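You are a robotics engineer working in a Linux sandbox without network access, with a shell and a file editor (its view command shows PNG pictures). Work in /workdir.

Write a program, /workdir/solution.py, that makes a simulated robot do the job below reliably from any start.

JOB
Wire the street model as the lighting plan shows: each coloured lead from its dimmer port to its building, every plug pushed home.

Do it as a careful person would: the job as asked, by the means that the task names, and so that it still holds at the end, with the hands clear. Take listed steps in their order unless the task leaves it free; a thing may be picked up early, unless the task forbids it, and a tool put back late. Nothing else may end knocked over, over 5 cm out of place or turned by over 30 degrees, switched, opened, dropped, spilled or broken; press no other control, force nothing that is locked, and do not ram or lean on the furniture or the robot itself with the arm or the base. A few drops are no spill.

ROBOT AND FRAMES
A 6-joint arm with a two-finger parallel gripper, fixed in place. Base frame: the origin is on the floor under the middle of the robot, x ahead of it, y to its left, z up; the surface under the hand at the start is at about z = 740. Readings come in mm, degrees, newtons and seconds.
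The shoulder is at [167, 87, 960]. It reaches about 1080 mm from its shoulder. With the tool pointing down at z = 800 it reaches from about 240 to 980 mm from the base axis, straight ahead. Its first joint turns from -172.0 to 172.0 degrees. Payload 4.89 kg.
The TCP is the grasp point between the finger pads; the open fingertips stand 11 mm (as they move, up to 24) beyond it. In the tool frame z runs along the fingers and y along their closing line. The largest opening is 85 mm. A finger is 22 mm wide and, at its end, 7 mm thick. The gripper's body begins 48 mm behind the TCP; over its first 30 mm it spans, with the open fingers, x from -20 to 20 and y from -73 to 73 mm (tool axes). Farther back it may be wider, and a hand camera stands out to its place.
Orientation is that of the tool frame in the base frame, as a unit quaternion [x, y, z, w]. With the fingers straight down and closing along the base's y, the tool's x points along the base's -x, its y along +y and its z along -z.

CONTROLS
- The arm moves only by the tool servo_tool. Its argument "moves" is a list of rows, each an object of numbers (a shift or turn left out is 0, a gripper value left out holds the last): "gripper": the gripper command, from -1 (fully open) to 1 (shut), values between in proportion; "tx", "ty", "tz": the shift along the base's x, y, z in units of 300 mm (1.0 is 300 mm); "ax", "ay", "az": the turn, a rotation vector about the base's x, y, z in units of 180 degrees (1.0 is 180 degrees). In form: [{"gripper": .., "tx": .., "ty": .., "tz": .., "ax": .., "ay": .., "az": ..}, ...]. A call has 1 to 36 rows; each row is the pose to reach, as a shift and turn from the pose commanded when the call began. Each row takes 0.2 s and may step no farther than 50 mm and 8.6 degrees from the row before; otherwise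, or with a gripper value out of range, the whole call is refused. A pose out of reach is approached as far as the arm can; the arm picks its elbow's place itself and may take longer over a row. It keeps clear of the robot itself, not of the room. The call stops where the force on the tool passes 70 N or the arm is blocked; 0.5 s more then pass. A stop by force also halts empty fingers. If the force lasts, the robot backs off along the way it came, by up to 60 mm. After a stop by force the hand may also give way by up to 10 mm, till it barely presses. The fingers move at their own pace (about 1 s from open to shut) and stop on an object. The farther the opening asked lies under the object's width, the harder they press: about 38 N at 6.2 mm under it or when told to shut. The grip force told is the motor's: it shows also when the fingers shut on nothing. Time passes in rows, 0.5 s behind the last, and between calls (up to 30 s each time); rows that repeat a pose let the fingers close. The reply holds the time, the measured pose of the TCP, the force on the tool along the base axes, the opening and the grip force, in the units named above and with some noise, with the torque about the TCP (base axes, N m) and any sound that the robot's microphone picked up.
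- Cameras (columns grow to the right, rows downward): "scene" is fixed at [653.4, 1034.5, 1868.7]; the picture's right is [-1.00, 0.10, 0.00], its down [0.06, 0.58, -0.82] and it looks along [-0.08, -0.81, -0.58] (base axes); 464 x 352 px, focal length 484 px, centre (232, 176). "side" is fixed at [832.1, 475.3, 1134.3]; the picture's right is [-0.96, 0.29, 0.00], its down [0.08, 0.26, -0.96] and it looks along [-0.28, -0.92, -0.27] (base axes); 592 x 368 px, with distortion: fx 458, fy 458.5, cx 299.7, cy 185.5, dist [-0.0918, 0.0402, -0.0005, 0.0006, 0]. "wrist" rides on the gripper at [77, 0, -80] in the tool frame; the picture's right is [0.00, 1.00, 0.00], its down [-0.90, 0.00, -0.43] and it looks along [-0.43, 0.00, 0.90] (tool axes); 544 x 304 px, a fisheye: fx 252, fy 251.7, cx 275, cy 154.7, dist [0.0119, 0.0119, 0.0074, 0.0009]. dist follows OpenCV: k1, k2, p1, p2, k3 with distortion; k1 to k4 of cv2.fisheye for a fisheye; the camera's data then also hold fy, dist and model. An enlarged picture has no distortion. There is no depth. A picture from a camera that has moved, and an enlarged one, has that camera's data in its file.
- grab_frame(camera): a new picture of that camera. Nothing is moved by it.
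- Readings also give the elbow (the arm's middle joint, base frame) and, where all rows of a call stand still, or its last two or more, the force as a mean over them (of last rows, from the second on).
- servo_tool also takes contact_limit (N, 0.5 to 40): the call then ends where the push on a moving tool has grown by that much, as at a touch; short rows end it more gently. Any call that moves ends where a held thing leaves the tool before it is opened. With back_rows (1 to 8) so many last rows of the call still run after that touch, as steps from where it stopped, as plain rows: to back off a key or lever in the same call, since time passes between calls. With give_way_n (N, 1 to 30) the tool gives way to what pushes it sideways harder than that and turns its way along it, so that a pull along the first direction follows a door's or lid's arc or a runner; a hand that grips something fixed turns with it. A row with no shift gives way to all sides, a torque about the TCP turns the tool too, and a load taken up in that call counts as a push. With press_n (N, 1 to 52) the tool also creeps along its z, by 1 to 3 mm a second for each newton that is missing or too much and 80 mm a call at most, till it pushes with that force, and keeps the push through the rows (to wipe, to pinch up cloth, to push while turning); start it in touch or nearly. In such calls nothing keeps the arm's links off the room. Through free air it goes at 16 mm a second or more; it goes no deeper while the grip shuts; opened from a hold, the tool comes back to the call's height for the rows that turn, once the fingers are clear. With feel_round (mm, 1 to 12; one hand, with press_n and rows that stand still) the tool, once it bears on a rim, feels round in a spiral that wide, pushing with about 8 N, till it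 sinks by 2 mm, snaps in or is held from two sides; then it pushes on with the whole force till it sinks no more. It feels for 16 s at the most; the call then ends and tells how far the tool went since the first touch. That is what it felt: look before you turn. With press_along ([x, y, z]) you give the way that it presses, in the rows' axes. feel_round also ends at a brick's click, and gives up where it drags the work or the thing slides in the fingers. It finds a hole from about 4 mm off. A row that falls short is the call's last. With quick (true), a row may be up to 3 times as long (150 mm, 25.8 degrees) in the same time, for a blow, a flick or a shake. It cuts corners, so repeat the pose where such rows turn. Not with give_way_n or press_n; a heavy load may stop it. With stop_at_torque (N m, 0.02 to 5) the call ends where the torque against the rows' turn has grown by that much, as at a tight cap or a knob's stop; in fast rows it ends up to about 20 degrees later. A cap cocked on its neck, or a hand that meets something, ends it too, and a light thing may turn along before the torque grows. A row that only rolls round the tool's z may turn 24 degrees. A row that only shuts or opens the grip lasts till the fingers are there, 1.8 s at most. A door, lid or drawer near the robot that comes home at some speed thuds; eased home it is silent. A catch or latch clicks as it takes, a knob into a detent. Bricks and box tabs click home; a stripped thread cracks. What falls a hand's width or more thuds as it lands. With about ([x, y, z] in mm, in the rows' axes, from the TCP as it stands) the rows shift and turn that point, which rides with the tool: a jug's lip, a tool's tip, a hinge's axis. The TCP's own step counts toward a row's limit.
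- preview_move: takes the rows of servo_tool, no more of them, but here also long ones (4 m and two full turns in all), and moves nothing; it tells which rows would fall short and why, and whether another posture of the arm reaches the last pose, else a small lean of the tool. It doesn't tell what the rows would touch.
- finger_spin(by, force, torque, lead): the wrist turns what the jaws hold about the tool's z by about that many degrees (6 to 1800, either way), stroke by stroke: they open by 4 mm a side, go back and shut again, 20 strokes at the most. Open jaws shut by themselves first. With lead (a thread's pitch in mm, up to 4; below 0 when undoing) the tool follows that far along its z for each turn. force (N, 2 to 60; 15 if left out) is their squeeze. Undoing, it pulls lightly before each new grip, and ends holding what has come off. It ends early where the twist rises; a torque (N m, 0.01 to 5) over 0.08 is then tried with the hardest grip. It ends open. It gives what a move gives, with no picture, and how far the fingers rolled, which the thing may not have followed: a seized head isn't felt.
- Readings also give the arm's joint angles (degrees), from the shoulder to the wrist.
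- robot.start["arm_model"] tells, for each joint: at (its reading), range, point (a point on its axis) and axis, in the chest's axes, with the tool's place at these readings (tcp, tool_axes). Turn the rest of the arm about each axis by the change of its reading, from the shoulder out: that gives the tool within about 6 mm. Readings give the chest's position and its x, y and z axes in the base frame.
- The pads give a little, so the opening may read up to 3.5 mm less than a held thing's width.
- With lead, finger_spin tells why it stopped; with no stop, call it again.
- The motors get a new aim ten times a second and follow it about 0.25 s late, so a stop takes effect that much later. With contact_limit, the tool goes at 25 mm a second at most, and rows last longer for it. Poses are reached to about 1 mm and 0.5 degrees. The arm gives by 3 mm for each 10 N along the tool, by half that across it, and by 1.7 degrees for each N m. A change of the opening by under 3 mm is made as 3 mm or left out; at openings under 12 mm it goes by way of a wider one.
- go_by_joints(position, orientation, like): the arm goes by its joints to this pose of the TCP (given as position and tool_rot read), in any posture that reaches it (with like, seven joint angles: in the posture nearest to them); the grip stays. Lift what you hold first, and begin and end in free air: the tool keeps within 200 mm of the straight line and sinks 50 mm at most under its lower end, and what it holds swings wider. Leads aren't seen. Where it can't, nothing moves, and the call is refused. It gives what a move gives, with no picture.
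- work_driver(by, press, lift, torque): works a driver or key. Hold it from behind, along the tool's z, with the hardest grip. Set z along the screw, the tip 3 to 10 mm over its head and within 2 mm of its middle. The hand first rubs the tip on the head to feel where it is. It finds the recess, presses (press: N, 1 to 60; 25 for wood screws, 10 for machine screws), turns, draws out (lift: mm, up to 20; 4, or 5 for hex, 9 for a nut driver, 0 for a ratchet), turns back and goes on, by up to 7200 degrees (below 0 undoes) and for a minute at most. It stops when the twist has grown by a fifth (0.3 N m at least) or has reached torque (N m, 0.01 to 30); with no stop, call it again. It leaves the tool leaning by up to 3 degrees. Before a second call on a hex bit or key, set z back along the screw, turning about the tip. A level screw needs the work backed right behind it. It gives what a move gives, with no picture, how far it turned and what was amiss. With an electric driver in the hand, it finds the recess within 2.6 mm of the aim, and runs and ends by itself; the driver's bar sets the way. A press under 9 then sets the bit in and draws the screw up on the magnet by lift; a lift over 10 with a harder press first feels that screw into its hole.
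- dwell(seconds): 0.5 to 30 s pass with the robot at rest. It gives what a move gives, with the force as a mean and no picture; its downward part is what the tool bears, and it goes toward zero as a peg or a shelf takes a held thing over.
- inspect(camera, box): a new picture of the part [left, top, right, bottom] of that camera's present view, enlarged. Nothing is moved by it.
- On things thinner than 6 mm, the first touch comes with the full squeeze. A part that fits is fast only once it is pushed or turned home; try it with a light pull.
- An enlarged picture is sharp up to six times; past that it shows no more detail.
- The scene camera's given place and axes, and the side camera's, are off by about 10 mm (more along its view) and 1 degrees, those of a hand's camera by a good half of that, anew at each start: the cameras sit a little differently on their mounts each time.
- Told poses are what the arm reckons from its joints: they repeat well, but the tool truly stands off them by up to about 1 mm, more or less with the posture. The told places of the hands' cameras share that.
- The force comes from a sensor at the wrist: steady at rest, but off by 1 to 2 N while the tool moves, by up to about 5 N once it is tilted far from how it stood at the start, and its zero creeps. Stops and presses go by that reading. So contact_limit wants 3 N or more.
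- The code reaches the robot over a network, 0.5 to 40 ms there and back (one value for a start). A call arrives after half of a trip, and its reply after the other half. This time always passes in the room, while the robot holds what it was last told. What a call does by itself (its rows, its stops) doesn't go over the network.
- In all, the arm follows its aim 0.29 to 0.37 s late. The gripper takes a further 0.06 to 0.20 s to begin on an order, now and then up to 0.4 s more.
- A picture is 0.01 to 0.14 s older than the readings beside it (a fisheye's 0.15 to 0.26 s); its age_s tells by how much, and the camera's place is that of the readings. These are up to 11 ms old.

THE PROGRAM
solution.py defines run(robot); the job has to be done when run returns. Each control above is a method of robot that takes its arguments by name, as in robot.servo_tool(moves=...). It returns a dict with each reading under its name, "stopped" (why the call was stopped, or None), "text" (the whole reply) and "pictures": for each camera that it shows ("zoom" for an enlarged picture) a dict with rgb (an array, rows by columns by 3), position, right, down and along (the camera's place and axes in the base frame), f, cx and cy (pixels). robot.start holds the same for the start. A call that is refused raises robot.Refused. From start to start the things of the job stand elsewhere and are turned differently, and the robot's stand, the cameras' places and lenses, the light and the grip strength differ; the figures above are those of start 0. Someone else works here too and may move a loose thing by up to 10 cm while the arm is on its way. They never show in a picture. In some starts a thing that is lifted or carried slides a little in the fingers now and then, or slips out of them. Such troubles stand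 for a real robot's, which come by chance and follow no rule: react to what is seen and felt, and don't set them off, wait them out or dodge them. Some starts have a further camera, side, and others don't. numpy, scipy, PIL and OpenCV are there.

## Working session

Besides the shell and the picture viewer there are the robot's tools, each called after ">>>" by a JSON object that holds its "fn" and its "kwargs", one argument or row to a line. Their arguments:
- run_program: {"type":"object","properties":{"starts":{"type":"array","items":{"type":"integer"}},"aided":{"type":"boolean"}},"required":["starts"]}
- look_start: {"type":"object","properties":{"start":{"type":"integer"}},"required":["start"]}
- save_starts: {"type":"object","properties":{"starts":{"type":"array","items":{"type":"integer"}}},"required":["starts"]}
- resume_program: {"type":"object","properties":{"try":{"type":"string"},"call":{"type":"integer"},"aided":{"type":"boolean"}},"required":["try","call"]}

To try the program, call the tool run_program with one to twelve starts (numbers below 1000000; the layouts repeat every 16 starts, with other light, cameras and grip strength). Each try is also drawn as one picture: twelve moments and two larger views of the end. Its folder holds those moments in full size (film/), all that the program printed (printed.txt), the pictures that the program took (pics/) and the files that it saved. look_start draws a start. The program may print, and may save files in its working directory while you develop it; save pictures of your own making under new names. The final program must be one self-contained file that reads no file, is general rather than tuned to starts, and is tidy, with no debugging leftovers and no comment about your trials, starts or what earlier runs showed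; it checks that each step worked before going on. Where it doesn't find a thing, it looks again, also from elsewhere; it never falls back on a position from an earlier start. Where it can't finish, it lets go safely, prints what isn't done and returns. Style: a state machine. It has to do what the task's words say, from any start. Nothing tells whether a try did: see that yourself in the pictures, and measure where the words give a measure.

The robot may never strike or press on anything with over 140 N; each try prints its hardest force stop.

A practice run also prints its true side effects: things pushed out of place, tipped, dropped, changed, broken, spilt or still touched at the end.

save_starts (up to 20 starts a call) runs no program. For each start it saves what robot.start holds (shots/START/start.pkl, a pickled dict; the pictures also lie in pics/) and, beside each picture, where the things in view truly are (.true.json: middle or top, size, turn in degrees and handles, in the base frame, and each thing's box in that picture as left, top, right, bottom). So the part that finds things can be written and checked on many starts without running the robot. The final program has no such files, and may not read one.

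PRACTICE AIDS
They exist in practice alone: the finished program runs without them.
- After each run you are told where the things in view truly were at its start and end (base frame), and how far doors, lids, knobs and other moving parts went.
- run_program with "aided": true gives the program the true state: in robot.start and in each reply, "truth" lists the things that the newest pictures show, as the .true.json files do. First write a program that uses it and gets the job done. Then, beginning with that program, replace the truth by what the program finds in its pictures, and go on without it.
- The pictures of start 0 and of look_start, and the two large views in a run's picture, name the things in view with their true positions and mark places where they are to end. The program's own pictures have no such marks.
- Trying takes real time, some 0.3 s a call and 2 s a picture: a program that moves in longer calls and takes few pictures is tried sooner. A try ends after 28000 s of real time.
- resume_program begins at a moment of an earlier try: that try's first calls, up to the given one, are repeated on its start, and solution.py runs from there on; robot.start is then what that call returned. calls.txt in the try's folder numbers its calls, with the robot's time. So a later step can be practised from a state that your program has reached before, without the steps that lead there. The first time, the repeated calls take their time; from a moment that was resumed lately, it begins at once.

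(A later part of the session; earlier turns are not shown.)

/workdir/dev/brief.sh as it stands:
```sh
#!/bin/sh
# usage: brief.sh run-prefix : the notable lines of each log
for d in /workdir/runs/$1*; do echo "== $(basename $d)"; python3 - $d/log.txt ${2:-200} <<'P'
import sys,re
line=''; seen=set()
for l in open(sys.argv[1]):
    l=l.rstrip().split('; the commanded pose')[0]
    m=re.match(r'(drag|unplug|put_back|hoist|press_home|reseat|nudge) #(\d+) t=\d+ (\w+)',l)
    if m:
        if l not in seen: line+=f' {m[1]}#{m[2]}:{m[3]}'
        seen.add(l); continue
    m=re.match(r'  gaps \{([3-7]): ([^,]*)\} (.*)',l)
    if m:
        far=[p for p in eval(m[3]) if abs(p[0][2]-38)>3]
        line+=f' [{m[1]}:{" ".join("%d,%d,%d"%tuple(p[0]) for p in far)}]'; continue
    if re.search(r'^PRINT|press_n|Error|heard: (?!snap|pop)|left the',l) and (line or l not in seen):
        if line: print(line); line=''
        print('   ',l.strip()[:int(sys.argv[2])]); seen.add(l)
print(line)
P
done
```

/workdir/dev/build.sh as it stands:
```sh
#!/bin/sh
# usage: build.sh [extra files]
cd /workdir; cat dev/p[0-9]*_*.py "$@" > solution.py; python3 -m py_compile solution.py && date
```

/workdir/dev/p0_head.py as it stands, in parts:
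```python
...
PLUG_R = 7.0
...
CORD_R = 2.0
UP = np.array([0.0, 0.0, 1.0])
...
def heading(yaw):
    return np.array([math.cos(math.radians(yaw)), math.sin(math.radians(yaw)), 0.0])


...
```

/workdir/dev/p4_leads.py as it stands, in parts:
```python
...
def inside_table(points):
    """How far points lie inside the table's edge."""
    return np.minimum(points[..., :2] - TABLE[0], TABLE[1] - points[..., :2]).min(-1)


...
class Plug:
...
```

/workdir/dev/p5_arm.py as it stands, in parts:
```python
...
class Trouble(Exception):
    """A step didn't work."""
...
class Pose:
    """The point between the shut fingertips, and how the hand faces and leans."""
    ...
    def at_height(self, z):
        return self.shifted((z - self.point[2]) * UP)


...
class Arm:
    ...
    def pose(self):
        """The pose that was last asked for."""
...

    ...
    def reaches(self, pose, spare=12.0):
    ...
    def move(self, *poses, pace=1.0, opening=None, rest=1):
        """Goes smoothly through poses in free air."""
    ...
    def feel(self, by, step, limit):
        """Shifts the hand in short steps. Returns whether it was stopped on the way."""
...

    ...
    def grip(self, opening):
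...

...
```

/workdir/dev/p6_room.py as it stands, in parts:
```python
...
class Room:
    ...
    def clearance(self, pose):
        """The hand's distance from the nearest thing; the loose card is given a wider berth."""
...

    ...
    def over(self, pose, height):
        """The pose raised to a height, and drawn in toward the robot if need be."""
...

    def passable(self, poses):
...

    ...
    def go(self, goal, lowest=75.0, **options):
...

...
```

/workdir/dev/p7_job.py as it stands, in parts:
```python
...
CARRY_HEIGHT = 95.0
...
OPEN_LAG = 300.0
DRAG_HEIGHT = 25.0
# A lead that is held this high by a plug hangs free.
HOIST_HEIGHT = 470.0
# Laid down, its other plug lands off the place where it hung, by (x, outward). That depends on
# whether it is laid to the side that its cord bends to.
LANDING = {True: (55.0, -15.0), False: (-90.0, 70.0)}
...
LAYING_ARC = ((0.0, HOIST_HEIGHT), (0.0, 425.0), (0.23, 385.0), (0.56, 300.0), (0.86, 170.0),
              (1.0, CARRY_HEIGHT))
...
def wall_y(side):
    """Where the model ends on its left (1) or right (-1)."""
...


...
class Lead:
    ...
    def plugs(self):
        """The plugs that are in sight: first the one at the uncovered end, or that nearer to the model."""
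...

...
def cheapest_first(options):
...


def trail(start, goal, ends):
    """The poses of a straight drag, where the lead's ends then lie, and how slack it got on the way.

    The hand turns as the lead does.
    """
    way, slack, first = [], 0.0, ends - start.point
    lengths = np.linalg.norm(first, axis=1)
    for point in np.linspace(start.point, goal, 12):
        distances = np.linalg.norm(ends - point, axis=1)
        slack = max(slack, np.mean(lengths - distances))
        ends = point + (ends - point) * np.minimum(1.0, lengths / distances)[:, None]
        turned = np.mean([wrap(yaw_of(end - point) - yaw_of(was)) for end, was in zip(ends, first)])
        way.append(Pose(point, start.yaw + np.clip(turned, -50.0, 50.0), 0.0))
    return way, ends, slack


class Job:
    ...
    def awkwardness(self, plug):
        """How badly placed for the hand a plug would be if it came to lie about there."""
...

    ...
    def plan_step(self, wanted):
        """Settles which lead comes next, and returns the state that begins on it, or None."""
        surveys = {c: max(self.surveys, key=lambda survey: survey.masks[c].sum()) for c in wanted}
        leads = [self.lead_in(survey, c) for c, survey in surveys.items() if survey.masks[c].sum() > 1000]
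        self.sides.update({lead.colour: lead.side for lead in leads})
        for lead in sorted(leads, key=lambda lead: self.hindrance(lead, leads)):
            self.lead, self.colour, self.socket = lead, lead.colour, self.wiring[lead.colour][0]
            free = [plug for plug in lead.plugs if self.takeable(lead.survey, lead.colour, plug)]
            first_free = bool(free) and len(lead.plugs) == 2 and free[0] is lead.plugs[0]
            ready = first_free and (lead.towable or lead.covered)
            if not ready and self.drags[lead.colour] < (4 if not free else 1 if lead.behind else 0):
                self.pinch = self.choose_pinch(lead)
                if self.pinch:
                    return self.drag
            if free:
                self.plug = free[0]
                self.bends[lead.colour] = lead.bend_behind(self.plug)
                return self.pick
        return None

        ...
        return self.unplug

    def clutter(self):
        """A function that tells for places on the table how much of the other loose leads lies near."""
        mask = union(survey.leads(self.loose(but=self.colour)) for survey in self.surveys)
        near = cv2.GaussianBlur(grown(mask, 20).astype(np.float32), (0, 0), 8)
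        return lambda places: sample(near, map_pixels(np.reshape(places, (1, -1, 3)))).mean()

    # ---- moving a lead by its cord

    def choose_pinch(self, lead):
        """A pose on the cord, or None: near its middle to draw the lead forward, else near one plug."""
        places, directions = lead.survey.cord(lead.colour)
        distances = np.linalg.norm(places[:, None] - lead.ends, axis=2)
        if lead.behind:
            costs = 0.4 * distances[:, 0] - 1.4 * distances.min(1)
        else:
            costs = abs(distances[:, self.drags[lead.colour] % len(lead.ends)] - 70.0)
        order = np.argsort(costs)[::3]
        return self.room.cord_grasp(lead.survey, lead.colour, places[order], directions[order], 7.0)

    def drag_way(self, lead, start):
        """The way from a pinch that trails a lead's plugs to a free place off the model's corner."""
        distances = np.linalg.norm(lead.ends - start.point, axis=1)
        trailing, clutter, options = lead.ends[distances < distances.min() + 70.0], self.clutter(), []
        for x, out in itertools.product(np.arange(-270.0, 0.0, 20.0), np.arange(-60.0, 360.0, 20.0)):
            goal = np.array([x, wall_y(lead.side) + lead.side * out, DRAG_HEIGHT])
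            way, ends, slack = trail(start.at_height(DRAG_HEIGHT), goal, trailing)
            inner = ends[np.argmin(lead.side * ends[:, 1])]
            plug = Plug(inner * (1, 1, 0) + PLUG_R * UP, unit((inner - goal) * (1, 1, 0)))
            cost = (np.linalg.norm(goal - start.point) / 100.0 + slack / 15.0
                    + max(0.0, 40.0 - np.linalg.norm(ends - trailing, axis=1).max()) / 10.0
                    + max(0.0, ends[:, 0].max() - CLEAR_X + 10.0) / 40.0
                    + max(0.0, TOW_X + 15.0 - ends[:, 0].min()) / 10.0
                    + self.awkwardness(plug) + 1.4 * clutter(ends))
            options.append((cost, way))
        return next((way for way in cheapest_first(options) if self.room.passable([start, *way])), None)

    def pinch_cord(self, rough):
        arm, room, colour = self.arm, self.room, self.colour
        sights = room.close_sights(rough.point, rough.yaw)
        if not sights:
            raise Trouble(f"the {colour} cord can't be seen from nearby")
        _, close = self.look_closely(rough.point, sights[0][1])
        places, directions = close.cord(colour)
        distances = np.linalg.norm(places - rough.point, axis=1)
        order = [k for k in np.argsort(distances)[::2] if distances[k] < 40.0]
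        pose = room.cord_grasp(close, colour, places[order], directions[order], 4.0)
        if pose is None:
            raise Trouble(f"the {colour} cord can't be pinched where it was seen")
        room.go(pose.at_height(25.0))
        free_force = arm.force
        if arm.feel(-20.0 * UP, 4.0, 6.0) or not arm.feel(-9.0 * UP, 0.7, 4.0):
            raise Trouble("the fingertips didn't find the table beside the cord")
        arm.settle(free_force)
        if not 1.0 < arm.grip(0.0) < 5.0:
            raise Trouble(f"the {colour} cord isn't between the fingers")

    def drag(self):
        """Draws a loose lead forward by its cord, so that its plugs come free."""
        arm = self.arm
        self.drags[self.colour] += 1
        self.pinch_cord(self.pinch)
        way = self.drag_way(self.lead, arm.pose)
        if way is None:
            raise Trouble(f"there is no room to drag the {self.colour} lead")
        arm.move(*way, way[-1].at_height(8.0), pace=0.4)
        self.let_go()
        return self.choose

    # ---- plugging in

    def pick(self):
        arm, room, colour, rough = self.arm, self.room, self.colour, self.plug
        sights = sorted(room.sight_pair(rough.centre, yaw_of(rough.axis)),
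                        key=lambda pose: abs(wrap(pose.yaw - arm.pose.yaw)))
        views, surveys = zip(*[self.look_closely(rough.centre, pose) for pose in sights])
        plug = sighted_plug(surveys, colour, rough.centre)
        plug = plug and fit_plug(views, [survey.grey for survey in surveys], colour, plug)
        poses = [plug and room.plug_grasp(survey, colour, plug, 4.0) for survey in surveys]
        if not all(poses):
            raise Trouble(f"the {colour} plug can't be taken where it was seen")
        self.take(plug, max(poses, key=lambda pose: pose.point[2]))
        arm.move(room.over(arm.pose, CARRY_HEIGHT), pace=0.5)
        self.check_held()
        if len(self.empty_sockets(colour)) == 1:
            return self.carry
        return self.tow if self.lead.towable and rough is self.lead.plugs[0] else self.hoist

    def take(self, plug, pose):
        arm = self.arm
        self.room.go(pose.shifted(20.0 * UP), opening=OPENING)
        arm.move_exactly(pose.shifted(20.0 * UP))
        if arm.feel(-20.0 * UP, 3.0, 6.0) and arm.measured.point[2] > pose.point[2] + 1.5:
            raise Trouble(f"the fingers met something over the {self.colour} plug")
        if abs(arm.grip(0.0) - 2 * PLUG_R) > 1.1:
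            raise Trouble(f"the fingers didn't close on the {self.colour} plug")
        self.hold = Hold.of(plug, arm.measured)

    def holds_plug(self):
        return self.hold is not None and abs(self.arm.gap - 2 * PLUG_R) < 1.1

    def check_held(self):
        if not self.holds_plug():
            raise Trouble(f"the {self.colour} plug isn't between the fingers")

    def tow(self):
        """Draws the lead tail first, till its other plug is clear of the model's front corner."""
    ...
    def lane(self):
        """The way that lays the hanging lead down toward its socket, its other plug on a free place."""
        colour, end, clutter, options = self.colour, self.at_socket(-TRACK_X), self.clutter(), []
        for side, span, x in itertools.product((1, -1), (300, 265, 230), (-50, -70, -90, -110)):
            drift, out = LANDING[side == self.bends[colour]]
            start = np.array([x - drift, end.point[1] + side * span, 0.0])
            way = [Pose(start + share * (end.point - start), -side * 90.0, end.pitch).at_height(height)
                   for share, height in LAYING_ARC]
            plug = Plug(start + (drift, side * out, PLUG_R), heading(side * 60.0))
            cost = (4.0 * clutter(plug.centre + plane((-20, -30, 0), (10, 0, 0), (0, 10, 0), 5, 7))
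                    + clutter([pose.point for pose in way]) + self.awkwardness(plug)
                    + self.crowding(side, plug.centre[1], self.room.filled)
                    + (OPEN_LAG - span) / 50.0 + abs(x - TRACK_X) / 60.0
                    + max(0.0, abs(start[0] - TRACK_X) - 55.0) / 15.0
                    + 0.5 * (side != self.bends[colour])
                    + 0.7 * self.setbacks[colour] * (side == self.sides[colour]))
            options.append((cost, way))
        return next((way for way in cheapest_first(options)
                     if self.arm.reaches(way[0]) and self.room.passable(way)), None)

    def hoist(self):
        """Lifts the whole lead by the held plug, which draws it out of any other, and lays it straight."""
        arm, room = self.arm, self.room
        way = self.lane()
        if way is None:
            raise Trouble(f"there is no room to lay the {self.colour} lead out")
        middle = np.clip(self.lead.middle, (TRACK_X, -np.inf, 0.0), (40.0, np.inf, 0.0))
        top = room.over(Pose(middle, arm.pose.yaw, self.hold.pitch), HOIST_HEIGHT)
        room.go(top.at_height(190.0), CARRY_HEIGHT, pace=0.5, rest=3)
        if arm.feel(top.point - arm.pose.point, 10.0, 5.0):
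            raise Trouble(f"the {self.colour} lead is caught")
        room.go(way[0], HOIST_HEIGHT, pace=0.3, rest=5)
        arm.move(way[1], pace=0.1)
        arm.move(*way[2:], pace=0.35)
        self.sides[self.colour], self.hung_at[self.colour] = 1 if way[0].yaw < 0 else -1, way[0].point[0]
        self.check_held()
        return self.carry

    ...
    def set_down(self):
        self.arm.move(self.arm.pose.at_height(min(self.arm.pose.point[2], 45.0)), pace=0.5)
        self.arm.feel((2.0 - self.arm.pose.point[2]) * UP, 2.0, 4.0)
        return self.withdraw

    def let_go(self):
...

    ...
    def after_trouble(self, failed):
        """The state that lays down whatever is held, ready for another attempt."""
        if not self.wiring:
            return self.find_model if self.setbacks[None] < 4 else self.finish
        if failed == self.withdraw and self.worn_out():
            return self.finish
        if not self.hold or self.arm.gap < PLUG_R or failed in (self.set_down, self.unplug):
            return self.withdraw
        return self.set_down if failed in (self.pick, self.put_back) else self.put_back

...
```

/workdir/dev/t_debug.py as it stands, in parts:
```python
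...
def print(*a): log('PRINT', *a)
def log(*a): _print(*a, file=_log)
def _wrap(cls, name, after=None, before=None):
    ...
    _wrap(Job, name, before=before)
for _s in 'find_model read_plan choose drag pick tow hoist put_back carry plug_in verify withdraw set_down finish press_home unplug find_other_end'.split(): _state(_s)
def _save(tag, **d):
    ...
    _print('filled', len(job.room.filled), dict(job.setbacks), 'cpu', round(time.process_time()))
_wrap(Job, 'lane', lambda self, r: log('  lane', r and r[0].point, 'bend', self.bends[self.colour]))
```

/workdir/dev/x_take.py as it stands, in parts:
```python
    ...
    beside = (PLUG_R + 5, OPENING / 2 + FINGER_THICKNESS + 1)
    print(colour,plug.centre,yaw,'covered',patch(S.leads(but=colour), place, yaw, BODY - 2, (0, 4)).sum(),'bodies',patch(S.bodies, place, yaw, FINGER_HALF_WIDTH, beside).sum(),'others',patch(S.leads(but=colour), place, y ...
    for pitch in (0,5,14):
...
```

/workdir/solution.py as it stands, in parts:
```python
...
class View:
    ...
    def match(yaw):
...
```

>>> {"fn": "run_program", "kwargs": {
  "starts": [80,82,83,84,88,93],
  "aided": true
}}

```text
start 80: the program ran to its end; ended at 991 s after 561 calls; force stops 0; side effects: street red lead a on the floor; picture: runs/028_start80/film.png
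truly, at the start (base frame, mm): red model lead middle [199.0, -564.0, 743.0]; red plug middle [282.0, -662.0, 747.0], turned -149.0 degrees; red plug middle [245.0, -685.0, 747.0], turned -149.0 degrees; blue model lead middle [748.0, -223.0, 744.0]; blue plug middle [803.0, -291.0, 747.0], turned -105.0 degrees; blue plug middle [791.0, -334.0, 747.0], turned -105.0 degrees; yellow model lead middle [328.0, -574.0, 743.0]; yellow plug middle [404.0, -681.0, 747.0], turned -158.0 degrees; yellow plug middle [363.0, -697.0, 747.0], turned -158.0 degrees; green model lead middle [804.0, -213.0, 743.0]; green plug middle [911.0, -285.0, 747.0], turned -134.0 degrees; green plug middle [881.0, -317.0, 747.0], turned -134.0 degrees; white model lead middle [64.0, -735.0, 743.0]; white plug middle [189.0, -768.0, 747.0], turned -115.0 degrees; white plug middle [170.0, -808.0, 747.0], turned -115.0 degrees
truly, at the end (base frame, mm): red model lead middle [326.0, -43.0, 12.0]; red plug middle [324.0, -185.0, 7.0], turned 154.0 degrees; red plug middle [193.0, -101.0, 53.0], turned 128.0 degrees; blue model lead middle [438.0, -324.0, 765.0]; blue plug middle [502.0, -353.0, 778.0], turned -135.0 degrees; blue plug middle [387.0, -468.0, 778.0], turned -135.0 degrees; yellow model lead middle [490.0, -222.0, 769.0]; yellow plug middle [477.0, -378.0, 778.0], turned -135.0 degrees; yellow plug middle [649.0, -206.0, 778.0], turned -135.0 degrees; green model lead middle [318.0, -368.0, 751.0]; green plug middle [452.0, -403.0, 778.0], turned -135.0 degrees; green plug middle [346.0, -509.0, 778.0], turned -135.0 degrees; white model lead middle [426.0, -282.0, 767.0]; white plug middle [426.0, -429.0, 778.0], turned -135.0 degrees; white plug middle [567.0, -288.0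, 778.0], turned -135.0 degrees; lighting plan middle [718.0, -621.0, 872.0], turned -143.0 degrees
filled 8 {'red': 12} cpu 70

start 82: the program ran to its end; ended at 866 s after 495 calls; force stops 0; side effects: none; picture: runs/028_start82/film.png
truly, at the start (base frame, mm): red model lead middle [307.0, -497.0, 743.0]; red plug middle [403.0, -584.0, 747.0], turned -142.0 degrees; red plug middle [368.0, -611.0, 747.0], turned -142.0 degrees; blue model lead middle [829.0, 4.0, 743.0]; blue plug middle [882.0, -114.0, 747.0], turned -166.0 degrees; blue plug middle [840.0, -125.0, 747.0], turned -165.0 degrees; yellow model lead middle [438.0, -508.0, 743.0]; green model lead middle [963.0, -61.0, 743.0]; green plug middle [1057.0, -150.0, 747.0], turned -143.0 degrees; green plug middle [1022.0, -176.0, 747.0], turned -143.0 degrees; white model lead middle [227.0, -607.0, 743.0]; white plug middle [346.0, -658.0, 747.0], turned -123.0 degrees; white plug middle [322.0, -695.0, 747.0], turned -123.0 degrees
truly, at the end (base frame, mm): red model lead middle [589.0, -103.0, 755.0]; red plug middle [634.0, -221.0, 778.0], turned -135.0 degrees; red plug middle [714.0, -141.0, 778.0], turned -135.0 degrees; blue model lead middle [478.0, -230.0, 755.0]; blue plug middle [494.0, -362.0, 778.0], turned -136.0 degrees; blue plug middle [608.0, -247.0, 777.0], turned -134.0 degrees; yellow model lead middle [609.0, -125.0, 760.0]; yellow plug middle [583.0, -272.0, 778.0], turned -136.0 degrees; yellow plug middle [755.0, -100.0, 777.0], turned -134.0 degrees; green model lead middle [418.0, -268.0, 752.0]; green plug middle [558.0, -297.0, 778.0], turned -135.0 degrees; green plug middle [452.0, -403.0, 778.0], turned -135.0 degrees; white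 model lead middle [531.0, -182.0, 758.0]; white plug middle [532.0, -323.0, 778.0], turned -135.0 degrees; white plug middle [673.0, -182.0, 778.0], turned -135.0 degrees; lighting plan middle [902.0, -460.0, 872.0], turned -119.0 degrees
filled 10 {'green': 2, 'white': 1} cpu 60

start 83: the program ran to its end; ended at 1024 s after 623 calls; force stops 0; side effects: street yellow lead a on the floor; street yellow lead b on the floor; picture: runs/028_start83/film.png
truly, at the start (base frame, mm): red model lead middle [428.0, -800.0, 745.0]; red plug middle [553.0, -834.0, 747.0], turned -120.0 degrees; red plug middle [531.0, -872.0, 747.0], turned -120.0 degrees; blue model lead middle [831.0, -221.0, 744.0]; blue plug middle [903.0, -327.0, 747.0], turned -156.0 degrees; blue plug middle [863.0, -347.0, 747.0], turned -155.0 degrees; yellow model lead middle [378.0, -608.0, 743.0]; yellow plug middle [442.0, -721.0, 747.0], turned -164.0 degrees; yellow plug middle [400.0, -733.0, 747.0], turned -164.0 degrees; green model lead middle [789.0, -190.0, 744.0]; green plug middle [919.0, -188.0, 747.0], turned -100.0 degrees; green plug middle [910.0, -233.0, 747.0], turned -98.0 degrees; white model lead middle [308.0, -790.0, 743.0]; white plug middle [372.0, -902.0, 747.0], turned -160.0 degrees; white plug middle [330.0, -917.0, 747.0], turned -160.0 degrees
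truly, at the end (base frame, mm): red model lead middle [561.0, -280.0, 755.0]; red plug middle [599.0, -398.0, 778.0], turned -136.0 degrees; red plug middle [678.0, -318.0, 778.0], turned -134.0 degrees; blue model lead middle [442.0, -407.0, 758.0]; blue plug middle [458.0, -538.0, 778.0], turned -135.0 degrees; blue plug middle [573.0, -423.0, 778.0], turned -135.0 degrees; yellow model lead middle [183.0, -572.0, 6.0]; yellow plug middle [124.0, -480.0, 8.0], turned 20.0 degrees; yellow plug middle [100.0, -468.0, 9.0], turned 36.0 degrees; green model lead middle [384.0, -442.0, 752.0]; green plug middle [522.0, -474.0, 778.0], turned -135.0 degrees; green plug middle [417.0, -580.0, 778.0], turned -135.0 degrees; white model lead middle [500.0, -356.0, 757.0]; white plug middle [497.0, -499.0, 778.0], turned -136.0 degrees; white plug middle [638.0, -359.0, 778.0], turned -135.0 degrees; lighting plan middle [778.0, -697.0, 872.0], turned -124.0 degrees
filled 8 {'yellow': 15, 'green': 1} cpu 79

start 84: the program ran to its end; ended at 1211 s after 711 calls; force stops 0; side effects: none; picture: runs/028_start84/film.png
truly, at the start (base frame, mm): red model lead middle [269.0, -737.0, 744.0]; red plug middle [391.0, -775.0, 747.0], turned -121.0 degrees; red plug middle [372.0, -817.0, 747.0], turned -121.0 degrees; blue model lead middle [750.0, -72.0, 743.0]; blue plug middle [794.0, -193.0, 747.0], turned -170.0 degrees; blue plug middle [750.0, -200.0, 747.0], turned -170.0 degrees; yellow model lead middle [241.0, -515.0, 743.0]; yellow plug middle [338.0, -601.0, 747.0], turned -141.0 degrees; yellow plug middle [304.0, -628.0, 747.0], turned -141.0 degrees; green model lead middle [736.0, -199.0, 744.0]; green plug middle [848.0,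 -241.0, 747.0], turned -106.0 degrees; green plug middle [836.0, -284.0, 747.0], turned -106.0 degrees; white model lead middle [282.0, -724.0, 745.0]; white plug middle [316.0, -850.0, 747.0], turned -164.0 degrees; white plug middle [259.0, -850.0, 747.0], turned 174.0 degrees
truly, at the end (base frame, mm): red model lead middle [482.0, -209.0, 758.0]; red plug middle [528.0, -327.0, 777.0], turned -135.0 degrees; red plug middle [608.0, -247.0, 778.0], turned -135.0 degrees; blue model lead middle [786.0, 204.0, 712.0]; blue plug middle [809.0, 90.0, 747.0], turned -175.0 degrees; blue plug middle [826.0, 98.0, 748.0], turned -150.0 degrees; yellow model lead middle [500.0, -230.0, 761.0]; yellow plug middle [477.0, -378.0, 778.0], turned -136.0 degrees; yellow plug middle [649.0, -206.0, 778.0], turned -134.0 degrees; green model lead middle [325.0, -382.0, 755.0]; green plug middle [347.0, -508.0, 778.0], turned -137.0 degrees; green plug middle [452.0, -404.0, 778.0], turned -135.0 degrees; white model lead middle [427.0, -288.0, 757.0]; white plug middle [426.0, -429.0, 778.0], turned -135.0 degrees; white plug middle [567.0, -288.0, 777.0], turned -134.0 degrees; lighting plan middle [729.0, -569.0, 872.0], turned -150.0 degrees
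filled 8 {'green': 1, 'blue': 13, 'white': 1} cpu 105

start 88: the program ran to its end; ended at 1039 s after 601 calls; force stops 0; side effects: street green lead a on the floor; street green lead b on the floor; picture: runs/028_start88/film.png
truly, at the start (base frame, mm): red model lead middle [450.0, -720.0, 743.0]; red plug middle [527.0, -823.0, 747.0], turned -153.0 degrees; red plug middle [488.0, -843.0, 747.0], turned -153.0 degrees; blue model lead middle [811.0, -161.0, 743.0]; blue plug middle [894.0, -259.0, 747.0], turned -150.0 degrees; blue plug middle [856.0, -282.0, 747.0], turned -150.0 degrees; yellow model lead middle [479.0, -669.0, 744.0]; yellow plug middle [595.0, -658.0, 747.0], turned -143.0 degrees; yellow plug middle [566.0, -698.0, 747.0], turned -147.0 degrees; green model lead middle [907.0, -234.0, 743.0]; green plug middle [969.0, -331.0, 747.0], turned -136.0 degrees; green plug middle [937.0, -362.0, 747.0], turned -136.0 degrees; white model lead middle [199.0, -659.0, 743.0]; white plug middle [295.0, -746.0, 747.0], turned -142.0 degrees; white plug middle [260.0, -773.0, 747.0], turned -142.0 degrees
truly, at the end (base frame, mm): red model lead middle [595.0, -241.0, 755.0]; red plug middle [634.0, -362.0, 778.0], turned -135.0 degrees; red plug middle [714.0, -283.0, 778.0], turned -135.0 degrees; blue model lead middle [479.0, -371.0, 757.0]; blue plug middle [493.0, -503.0, 778.0], turned -136.0 degrees; blue plug middle [608.0, -388.0, 778.0], turned -134.0 degrees; yellow model lead middle [625.0, -335.0, 775.0]; yellow plug middle [755.0, -242.0, 778.0], turned -135.0 degrees; yellow plug middle [583.0, -413.0, 778.0], turned -135.0 degrees; green model lead middle [63.0, -573.0, 8.0]; white model lead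 middle [532.0, -323.0, 759.0]; white plug middle [532.0, -464.0, 778.0], turned -135.0 degrees; white plug middle [673.0, -324.0, 778.0], turned -135.0 degrees; lighting plan middle [854.0, -651.0, 872.0], turned -125.0 degrees
filled 8 {'blue': 1, 'green': 15} cpu 74

start 93: the program ran to its end; ended at 1008 s after 512 calls; force stops 0; side effects: none; picture: runs/028_start93/film.png
truly, at the start (base frame, mm): red model lead middle [368.0, -666.0, 748.0]; red plug middle [459.0, -757.0, 747.0], turned -148.0 degrees; red plug middle [421.0, -780.0, 747.0], turned -148.0 degrees; blue model lead middle [806.0, -118.0, 743.0]; blue plug middle [860.0, -235.0, 747.0], turned -165.0 degrees; blue plug middle [818.0, -246.0, 747.0], turned -165.0 degrees; yellow model lead middle [275.0, -668.0, 743.0]; yellow plug middle [404.0, -666.0, 747.0], turned -99.0 degrees; yellow plug middle [397.0, -710.0, 747.0], turned -99.0 degrees; green model lead middle [792.0, -17.0, 744.0]; green plug middle [900.0, -89.0, 747.0], turned -134.0 degrees; green plug middle [869.0, -120.0, 747.0], turned -134.0 degrees; white model lead middle [204.0, -613.0, 744.0]; white plug middle [275.0, -721.0, 747.0], turned -155.0 degrees; white plug middle [235.0, -739.0, 747.0], turned -156.0 degrees
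truly, at the end (base frame, mm): red model lead middle [513.0, -169.0, 755.0]; red plug middle [643.0, -212.0, 778.0], turned -135.0 degrees; red plug middle [563.0, -292.0, 778.0], turned -135.0 degrees; blue model lead middle [407.0, -304.0, 753.0]; blue plug middle [423.0, -432.0, 778.0], turned -136.0 degrees; blue plug middle [538.0, -317.0, 778.0], turned -135.0 degrees; yellow model lead middle [561.0, -208.0, 764.0]; yellow plug middle [684.0, -171.0, 778.0], turned -135.0 degrees; yellow plug middle [513.0, -343.0, 778.0], turned -135.0 degrees; green model lead middle [359.0, -341.0, 758.0]; green plug middle [382.0, -473.0, 778.0], turned -136.0 degrees; green plug middle [487.0, -368.0, 778.0], turned -134.0 degrees; white model lead middle [481.0, -255.0, 757.0]; white plug middle [461.0, -393.0, 778.0], turned -135.0 degrees; white plug middle [602.0, -253.0, 778.0], turned -135.0 degrees; lighting plan middle [715.0, -589.0, 872.0], turned -131.0 degrees
filled 10 {'red': 2, 'green': 1} cpu 63
```

```bash
cd /workdir && dev/build.sh && grep -c "DROP\|pickle" solution.py; for d in runs/028*; do echo "== $d"; python3 - $d/log.txt <<'P'
import sys,re
L=open(sys.argv[1]).read().split('\n'); state=''
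for i,l in enumerate(L):
    if re.match(r'\w+ #\d+',l): state=l.split(' at ')[0]
    if l.startswith('PRINT DROP'):
        c=l.split()[2]
        nxt=[]
        for m in L[i+1:i+14]:
            s=re.match(r"  survey (d\d+) \d (.*)",m)
            if s: nxt.append(s[1]+':'+str(eval(s[2]).get(c)))
        print('  ',state,'|',l[6:],'|',' '.join(nxt[:3])[:170])
P
done
```

```text
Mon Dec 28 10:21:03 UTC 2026
0
== runs/028_start80
   tow #80 t=147 red 3 | DROP red 3 [  43. -338.   95.] #81 | d11:[([55.0, -343.0], -24), ([40.0, -380.0], -16)] d12:None d13:[([40.0, -380.0], -16), ([55.0, -343.0], -24)]
   carry #107 t=191 red 3 | DROP red 3 [-41.  72.  36.] #109 | d15:None d16:[([-106.0, -233.0], -64)] d17:[([-106.0, -236.0], -64)]
   hoist #175 t=338 red 3 | DROP red 3 [-70.  67. 290.] #177 | d23:[] d24:None d25:None
== runs/028_start82
   pick #136 t=229 green 6 | DROP green 6 [-52. 363.  25.] #146 | d20:[([-47.0, 366.0], -16), ([-28.0, 476.0], -4)] d21:None d22:[([-45.0, 365.0], -16)]
   carry #171 t=290 green 6 | DROP green 6 [-44. -36.  41.] #174 | d24:None d25:[([-123.0, 269.0], 68)] d26:None
   tow #342 t=582 white 7 | DROP white 7 [  12. -441.   95.] #343 | d49:[([73.0, -483.0], 8), ([48.0, -428.0], 12)] d50:None d51:[([75.0, -482.0], 8), ([49.0, -427.0], 12)]
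== runs/028_start83
   carry #255 t=454 yellow 0 | DROP yellow 0 [-73. 243.  95.] #257 | d36:None d37:[([-36.0, 219.0], 40)]
   hoist #275 t=492 yellow 5 | DROP yellow 5 [-113. -231.  385.] #281 | d38:None d39:None d40:None
   pick #296 t=544 green 6 | DROP green 6 [ 62. 446.  95.] #306 | d42:[([91.0, 408.0], 36), ([65.0, 449.0], 32)] d43:None d44:[([93.0, 408.0], 36), ([66.0, 448.0], 32)]
== runs/028_start84
   carry #88 t=162 green 9 | DROP green 9 [-76. 272.  95.] #89 | d12:[([-70.0, 269.0], 80)] d13:[([-69.0, 271.0], 76)] d14:[([-70.0, 271.0], 80)]
   hoist #140 t=246 blue 4 | DROP blue 4 [-70. 395. 250.] #142 | d20:[([-50.0, 358.0], -44), ([-67.0, 341.0], -72)] d21:None d22:[([-56.0, 362.0], -44), ([-70.0, 345.0], -72)]
   hoist #325 t=579 white 7 | DROP white 7 [ -12. -403.  470.] #328 | d48:[([-35.0, -430.0], -80), ([-65.0, -433.0], -68)] d49:None d50:[([-36.0, -433.0], -80), ([-66.0, -436.0], -68)]
== runs/028_start88
   carry #108 t=202 blue 8 | DROP blue 8 [-68. 163.  95.] #109 | d15:[([-68.0, 179.0], 24)] d16:[([-66.0, 180.0], 24)] d17:[([-67.0, 180.0], 24)]
   carry #163 t=291 green 6 | DROP green 6 [-72.  23.  95.] #165 | d23:[([-68.0, 339.0], 80)] d24:None d25:[([-68.0, 340.0], 80)]
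   hoist #220 t=423 green 6 | DROP green 6 [-125. -336.  432.] #225 | d29:[] d30:None
== runs/028_start93
   pick #51 t=102 red 3 | DROP red 3 [ -42. -305.   26.] #61 | d8:[([-37.0, -308.0], -4), ([-27.0, -360.0], -12)] d9:None d10:[([-31.0, -309.0], -4), ([-25.0, -361.0], -12)]
   carry #86 t=167 red 3 | DROP red 3 [-42.  72.  30.] #89 | d12:None d13:[([-31.0, -167.0], -44)] d14:None
   tow #114 t=220 green 6 | DROP green 6 [-116.  409.   95.] #115 | d16:[([-79.0, 362.0], -24), ([-28.0, 435.0], -16)] d17:None d18:[([-29.0, 435.0], -16), ([-80.0, 364.0], -24)]
```

View /workdir/runs/028_start84/film.png

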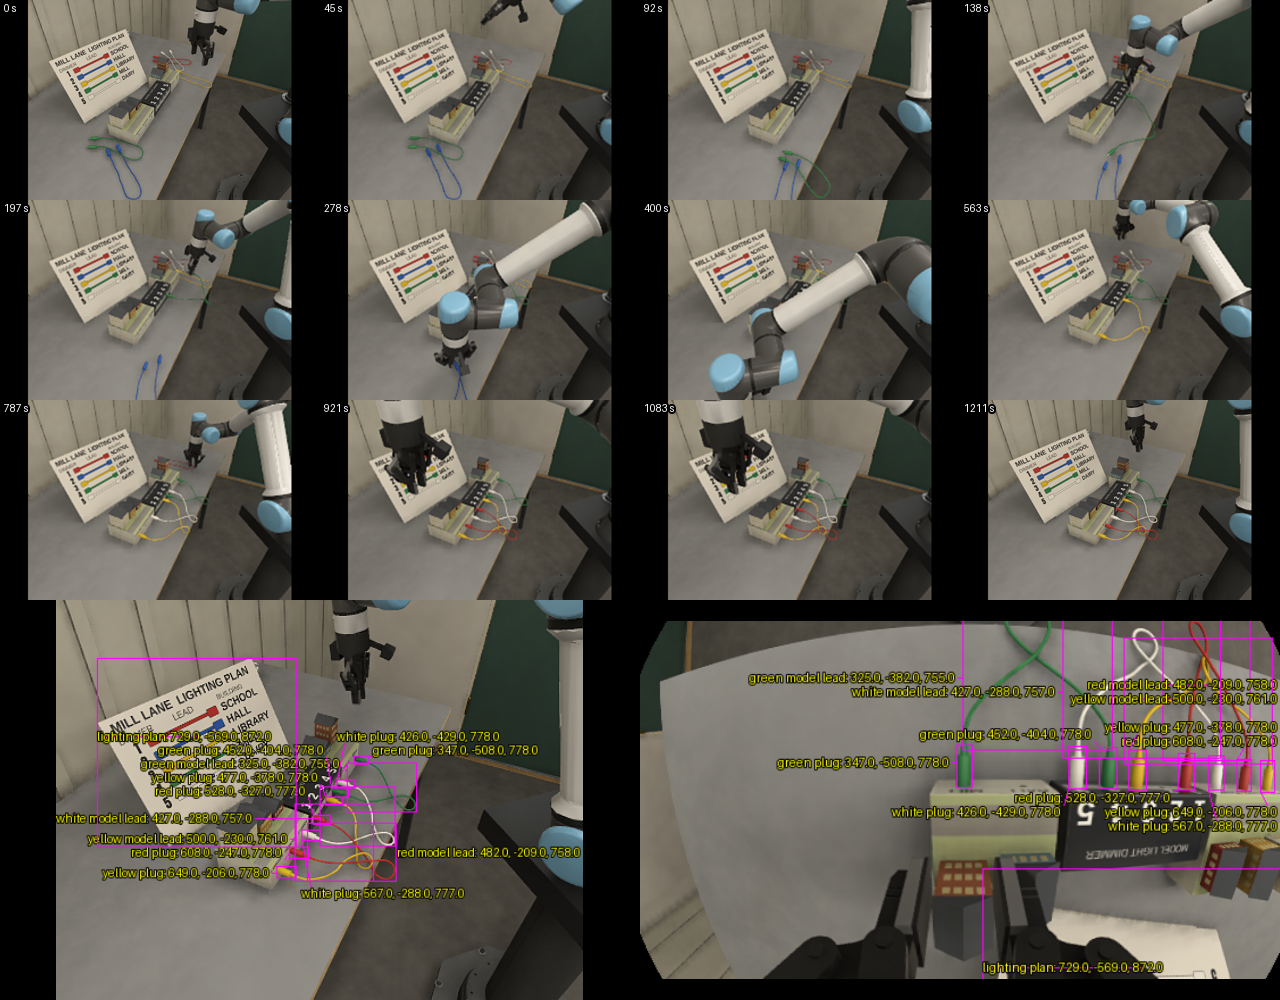

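```bash
cd /workdir && awk '/DROP blue/{f=1} f' runs/028_start84/log.txt | grep -v hindrance | cut -c1-190 | head -42; grep -n "PRINT" runs/028_start84/log.txt | cut -c1-120
```

```text
PRINT DROP blue 4 [-70. 395. 250.] #142
    #143 {} [-69.9 394.6 249.5] F [-0.3  0.7 -0.1] gap 25.6 ['heard: thud']
PRINT hoist: the blue lead is caught
withdraw #145 t=256 blue 4 at [-70. 395. 250. -75.   5.] gap 0.0
choose #147 t=259 blue 4 at [-70. 395. 250. -75.   5.] gap 24.8
  survey d20 4 {'blue': [([-50.0, 358.0], -44), ([-67.0, 341.0], -72)]}
  survey d21 4 {'red': [([225.0, -385.0], 12), ([208.0, -341.0], 16)], 'yellow': [([46.0, -256.0], -4), ([42.0, -300.0], -4)], 'white': [([209.0, -449.0], -28), ([167.0, -491.0], -52)]}
drag #157 t=270 blue 4 at [ -15. -400.  417.    0.   -1.] gap 24.8
  survey d22 1 {'blue': [([-56.0, 362.0], -44), ([-70.0, 345.0], -72)]}
    #161 {'contact_limit': 6.0} [-90.2 405.4   4.6] F [0.  0.3 0.4] gap 24.8 []
    #162 {'contact_limit': 4.0} [-90.1 405.3  -0.4] F [0.3 0.1 0.7] gap 24.8 ["stopped in row 13: the force on the tool changed by as much as was asked; the commanded pose now lies on the ro
    eased [ 0.5 -0.1  0.7] None
  dragged [-89. 407.   0. 317.   0.] hand [-90.  452.  110.  -57.6   0. ]
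choose #166 t=294 blue 4 at [-90. 452. 110. -58.   0.] gap 25.6
  survey d23 4 {'blue': [([-47.0, 407.0], -48), ([-61.0, 389.0], -68)]}
  survey d24 4 {'red': [([225.0, -384.0], 16), ([208.0, -341.0], 16)], 'yellow': [([46.0, -256.0], -4), ([42.0, -300.0], -4)], 'white': [([209.0, -449.0], -28), ([168.0, -490.0], -48)]}
drag #176 t=305 blue 4 at [ -15. -400.  417.    0.   -1.] gap 25.6
  survey d25 1 {'blue': []}
    #180 {'contact_limit': 6.0} [-107.6  503.2    4.8] F [-0.5  0.5  0.5] gap 25.2 []
    #181 {'contact_limit': 4.0} [-107.3  503.3   -0.3] F [-0.6  0.7  1.6] gap 25.6 ["stopped in row 12: the force on the tool changed by as much as was asked; the commanded pose now lies on 
    eased [-0.8  0.6  1.5] None
  dragged [-105.   499.     0.    67.3    0. ] hand [-110.   552.   110.    75.2    0. ]
choose #185 t=330 blue 4 at [-110.  552.  110.   75.    0.] gap 25.2
  survey d26 4 {'blue': [([-94.0, 432.0], -80), ([-74.0, 431.0], -60)]}
  survey d27 4 {'red': [([224.0, -384.0], 16), ([209.0, -340.0], 16)], 'yellow': [([46.0, -256.0], -4), ([42.0, -300.0], -4)], 'white': [([209.0, -449.0], -28), ([167.0, -489.0], -48)]}
drag #195 t=340 blue 4 at [ -15. -400.  417.    0.   -1.] gap 25.2
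  survey d28 1 {'blue': [([-96.0, 435.0], -80), ([-82.0, 443.0], -60)]}
    #199 {'contact_limit': 6.0} [-102.   495.5    4.8] F [0.1 0.4 0.8] gap 25.2 []
    #200 {'contact_limit': 4.0} [-101.9  495.5   -0.5] F [0.4 0.7 0.8] gap 25.2 ["stopped in row 12: the force on the tool changed by as much as was asked; the commanded pose now lies on the
    eased [0.9 0.4 0.5] None
  dragged [-100.   496.     0.   110.3    0. ] hand [-130.   532.   110.   113.4    0. ]
choose #204 t=365 blue 4 at [-130.  532.  110.  113.    0.] gap 25.6
  survey d29 4 {'blue': [([-91.0, 475.0], -56), ([-112.0, 471.0], -76)]}
  survey d30 4 {'red': [([225.0, -384.0], 16), ([209.0, -340.0], 16)], 'yellow': [([46.0, -256.0], -4), ([42.0, -300.0], -4)], 'white': [([209.0, -449.0], -28), ([168.0, -490.0], -48)]}
drag #214 t=377 blue 4 at [ -15. -400.  417.    0.   -1.] gap 25.6
  survey d31 1 {'blue': [([-100.0, 487.0], -56), ([-116.0, 480.0], -76)]}
    #218 {'contact_limit': 6.0} [-129.   534.9    5.3] F [0.1 0.2 0.4] gap 25.2 []
    #219 {'contact_limit': 4.0} [-129.   534.7   -0.5] F [0.1 0.4 1. ] gap 25.6 ["stopped in row 12: the force on the tool changed by as much as was asked; the commanded pose now lies on the
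    eased [ 0.1 -0.3  0.2] None
  dragged [-128.   535.     0.   112.4    0. ] hand [-70. 572. 110.  65.   0.]
choose #223 t=404 blue 4 at [-70. 572. 110.  65.   0.] gap 25.2
  survey d32 4 {'blue': [([-102.0, 516.0], -120), ([-84.0, 507.0], -104)]}
49:PRINT DROP green 9 [-76. 272.  95.] #89
51:PRINT carry: the arm was stopped: the held thing left the tool
84:PRINT DROP blue 4 [-70. 395. 250.] #142
86:PRINT hoist: the blue lead is caught
204:PRINT DROP white 7 [ -12. -403.  470.] #328
206:PRINT hoist: the arm was stopped: the held thing left the tool
307:PRINT no way to take the blue lead
359:PRINT no way to take the blue lead
384:PRINT no way to take the blue lead
391:PRINT not done: 2 of the blue lead's plugs aren't in
```

```bash
cd /workdir && cat dev/x_show.py; sed -i 's/S.leads(but=colour)/S.others(colour)/g' dev/x_take.py; grep -B3 -A8 "left the tool" runs/022_start4/log.txt | cut -c1-200 | head -24
```

```text
import sys; sys.path.insert(0,'dev'); from lib import *
# usage: x_show.py cols run:n run:n ...   shows the pictures of dumps and the survey's map
ims=[]
for a in sys.argv[2:]:
    run,n=a.split(':'); d=dump(run,int(n)); V=d.get('views') or [d['view']]
    if len(V)<4: ims+=[cv2.rotate(bgr(v.rgb),cv2.ROTATE_180) for v in V]
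    if 'views' in d:
        S=Survey(V,d['screens']); w=ndimage.find_objects(S.seen.astype(int))[0]
        if len(V)>=4:
            o=np.zeros(MAP.shape,np.uint8)
            for v in V: ok=v.shows(MAP); o[ok]=bgr(v.sample(MAP))[ok]
            o=o[w]; ims.append(cv2.resize(o,None,fx=544/max(o.shape),fy=544/max(o.shape)))
        o=drawsurvey(S)
        for c in COLOURS:
            for p in S.plugs(c): cv2.arrowedLine(o,map_pixels(p.centre).astype(int),map_pixels(p.centre+45*p.axis).astype(int),(255,0,255),1)
        o=o[w]; ims.append(cv2.resize(o,None,fx=544/max(o.shape),fy=544/max(o.shape)))
    cv2.putText(ims[-1],a[4:],(5,20),0,0.7,(0,255,255),2)
ims=[cv2.resize(i,None,fx=0.7,fy=0.7,interpolation=cv2.INTER_AREA) for i in ims]
mont(ims,'v/a.png',int(sys.argv[1]))
  survey d43 1 {'red': [([7.0, -288.0], -44)]}
  fit (array([   3.5, -285.4,    7. ]), -42.6, 0.0) truth [([-15.0, 73.0, 38.0], 0, 91), ([3.0, -284.0, 7.0], -42, 90)]
    #293 {'contact_limit': 6.0} [   1.2 -283.1    4.1] F [-0.3 -0.6  0.6] gap 25.1 []
    #295 {} [   1.3 -282.8   15.1] F [ 0.1 -0.5 -0.5] gap 13.6 ['stopped in row 3: the held thing left the tool; the commanded pose is now the measured one']
PRINT pick: the arm was stopped: stopped in row 3: the held thing left the tool; the commanded pose is now the measured one
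put_back #295 t=521 red 1 at [   1. -283.   15.  -42.    0.] gap 13.6
set_down #297 t=533 red 1 at [-90. 372.  25.  55.   5.] gap 13.6
    #298 {'contact_limit': 4.0} [-90.1 371.9   3.9] F [-0.6 -1.4  1.1] gap 13.6 ["stopped in row 12: the force on the tool changed by as much as was asked; the commanded pose now lies on the row's lin
choose #300 t=540 red 1 at [-90. 372. 110.  55.   5.] gap 25.7
find_other_end #300 t=540 red 1 at [-90. 372. 110.  55.   5.] gap 25.7
  survey d44 1 {'red': [([-92.0, 379.0], 68)]}
pick #302 t=543 red 1 at [-74. 372. 301.   0.  -1.] gap 25.7
  survey d45 1 {'red': [([-91.0, 381.0], 68)]}
```

```bash
cd /workdir && cp -r dev dev_before_spread && python3 - <<'P'
def sub(f, a, b):
    s = open(f).read()
    assert s.count(a) == 1, (f, a, s.count(a))
    open(f, 'w').write(s.replace(a, b))
f='dev/p7_job.py'
sub(f, '''                if self.pinch:
                    return self.drag
''', '''                if self.pinch:
                    return self.drag if self.drags[lead.colour] < MOST_DRAGS else self.spread
''')
sub(f, '''DRAG_HEIGHT = 25.0
''', '''DRAG_HEIGHT = 25.0
# A lead whose plugs haven't come free after so many drags is lifted, and spread over this length.
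MOST_DRAGS = 2
SPREAD = 220.0
''')
sub(f, '''        if lead.behind:
            costs =''', '''        if lead.behind and self.drags[lead.colour] < MOST_DRAGS:
            costs =''')
sub(f, '''        self.let_go()
        return self.choose

    # ---- plugging in
''', '''        self.let_go()
        return self.choose

    def spread_way(self, side, yaw):
        """The way that lays a lead that hangs by its cord down on a free place beside the model."""
        clutter, options = self.clutter(), []
        for x, out, direction in itertools.product((-40, 0, 40), (80, 140, 200, 260), range(0, 360, 30)):
            start = np.array([x, wall_y(side) + side * out, 0.0])
            end = start + SPREAD * heading(direction)
            way = laying_way(start, Pose(end, yaw, 0.0), CARRY_HEIGHT - DRAG_HEIGHT)
            if inside_table(end) > 60.0 and self.room.clearance(way[-1].at_height(8.0)) > 20.0:
                cost = (4.0 * clutter(start) + 2.0 * clutter([pose.point for pose in way]) + out / 200.0
                        + self.awkwardness(Plug(start + PLUG_R * UP, -heading(direction))))
                options.append((cost, way))
        return self.first_passable(options)

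    def spread(self):
        """Lifts a loose lead by its cord and lays it down at full length, which parts its plugs."""
        self.drags[self.colour] += 1
        way = self.spread_way(self.lead.side, self.pinch.yaw)
        if way is None:
            raise Trouble(f"there is no room to spread the {self.colour} lead")
        self.pinch_cord(self.pinch)
        self.lay_out(self.arm.pose, way)
        self.arm.move(way[-1].at_height(8.0), pace=0.4)
        self.let_go()
        return self.choose

    def lay_out(self, over, way):
        """Lifts the held lead over a place till it hangs free, and lays it down along a way."""
        arm, room, height = self.arm, self.room, way[0].point[2]
        top = room.over(over, height)
        room.go(top.at_height(190.0), CARRY_HEIGHT, pace=0.5, rest=3)
        if arm.feel(top.point - arm.pose.point, 10.0, 5.0):
            raise Trouble(f"the {self.colour} lead is caught or has slipped out")
        room.go(way[0], height, pace=0.3, rest=5)
        arm.move(way[1], pace=0.1)
        arm.move(*way[2:], pace=0.35)

    # ---- plugging in
''')
sub(f, '''        return next((way for way in cheapest_first(options)
                     if self.arm.reaches(way[0]) and self.room.passable(way)), None)
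''', '''        return self.first_passable(options)
''')
sub(f, '''    # ---- moving a lead by its cord
''', '''    def first_passable(self, options):
        """The cheapest of these (cost, way) options that the hand can follow, or None."""
        return next((way for way in cheapest_first(options)
                     if self.arm.reaches(way[0]) and self.room.passable(way)), None)

    # ---- moving a lead by its cord
''')
sub(f, '''            way = [Pose(start + share * (end.point - start), -side * 90.0, end.pitch).at_height(height)
                   for share, height in LAYING_ARC]
''', '''            way = laying_way(start, Pose(end.point, -side * 90.0, end.pitch))
''')
sub(f, '''def trail(start, goal, ends):''', '''def laying_way(start, end, lower=0.0):
    """The poses that lay a lead down, from hanging over start to a pose over end."""
    return [Pose(start + share * (end.point - start), end.yaw, end.pitch).at_height(height - lower)
            for share, height in LAYING_ARC]


def trail(start, goal, ends):''')
sub(f, '''        arm, room = self.arm, self.room
        way = self.lane()
''', '''        way = self.lane()
''')
sub(f, '''        top = room.over(Pose(middle, arm.pose.yaw, self.hold.pitch), HOIST_HEIGHT)
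        room.go(top.at_height(190.0), CARRY_HEIGHT, pace=0.5, rest=3)
        if arm.feel(top.point - arm.pose.point, 10.0, 5.0):
            raise Trouble(f"the {self.colour} lead is caught")
        room.go(way[0], HOIST_HEIGHT, pace=0.3, rest=5)
        arm.move(way[1], pace=0.1)
        arm.move(*way[2:], pace=0.35)
''', '''        self.lay_out(Pose(middle, self.arm.pose.yaw, self.hold.pitch), way)
''')
sub(f, '''        self.arm.move(self.arm.pose.at_height(min(self.arm.pose.point[2], 45.0)), pace=0.5)
        self.arm.feel((2.0 - self.arm.pose.point[2]) * UP, 2.0, 4.0)
''', '''        depth = max(self.arm.pose.point[2] - 2.0, 1.0)
        self.arm.feel(-depth * UP, max(2.0, depth / 30.0), 4.0)
''')
sub(f, '''        if not self.hold or self.arm.gap < PLUG_R or failed''', '''        if failed == self.spread and self.holds_cord():
            return self.set_down
        if not self.hold or self.arm.gap < PLUG_R or failed''')
sub(f, '''        if not 1.0 < arm.grip(0.0) < 5.0:
            raise Trouble(f"the {colour} cord isn't between the fingers")
''', '''        arm.grip(0.0)
        if not self.holds_cord():
            raise Trouble(f"the {colour} cord isn't between the fingers")

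    def holds_cord(self):
        return 1.0 < self.arm.gap < 2 * CORD_R + 1.0
''')
sub('dev/t_debug.py', "choose drag pick", "choose drag spread pick")
sub('dev/t_debug.py', "_wrap(Job, 'lane'", "_wrap(Job, 'spread_way', lambda self, r, *a: log('  spread way', r and (r[0].vector, r[-1].point)))\n_wrap(Job, 'lane'")
sub('dev/brief.sh', "(drag|unplug", "(drag|spread|unplug")
P
cat > dev/t_spread.py <<'P'
# ---- stress test: every lead that would be dragged is spread instead
MOST_DRAGS = 0
P
dev/build.sh dev/t_debug.py dev/t_spread.py
```

```text
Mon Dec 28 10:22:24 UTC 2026
```

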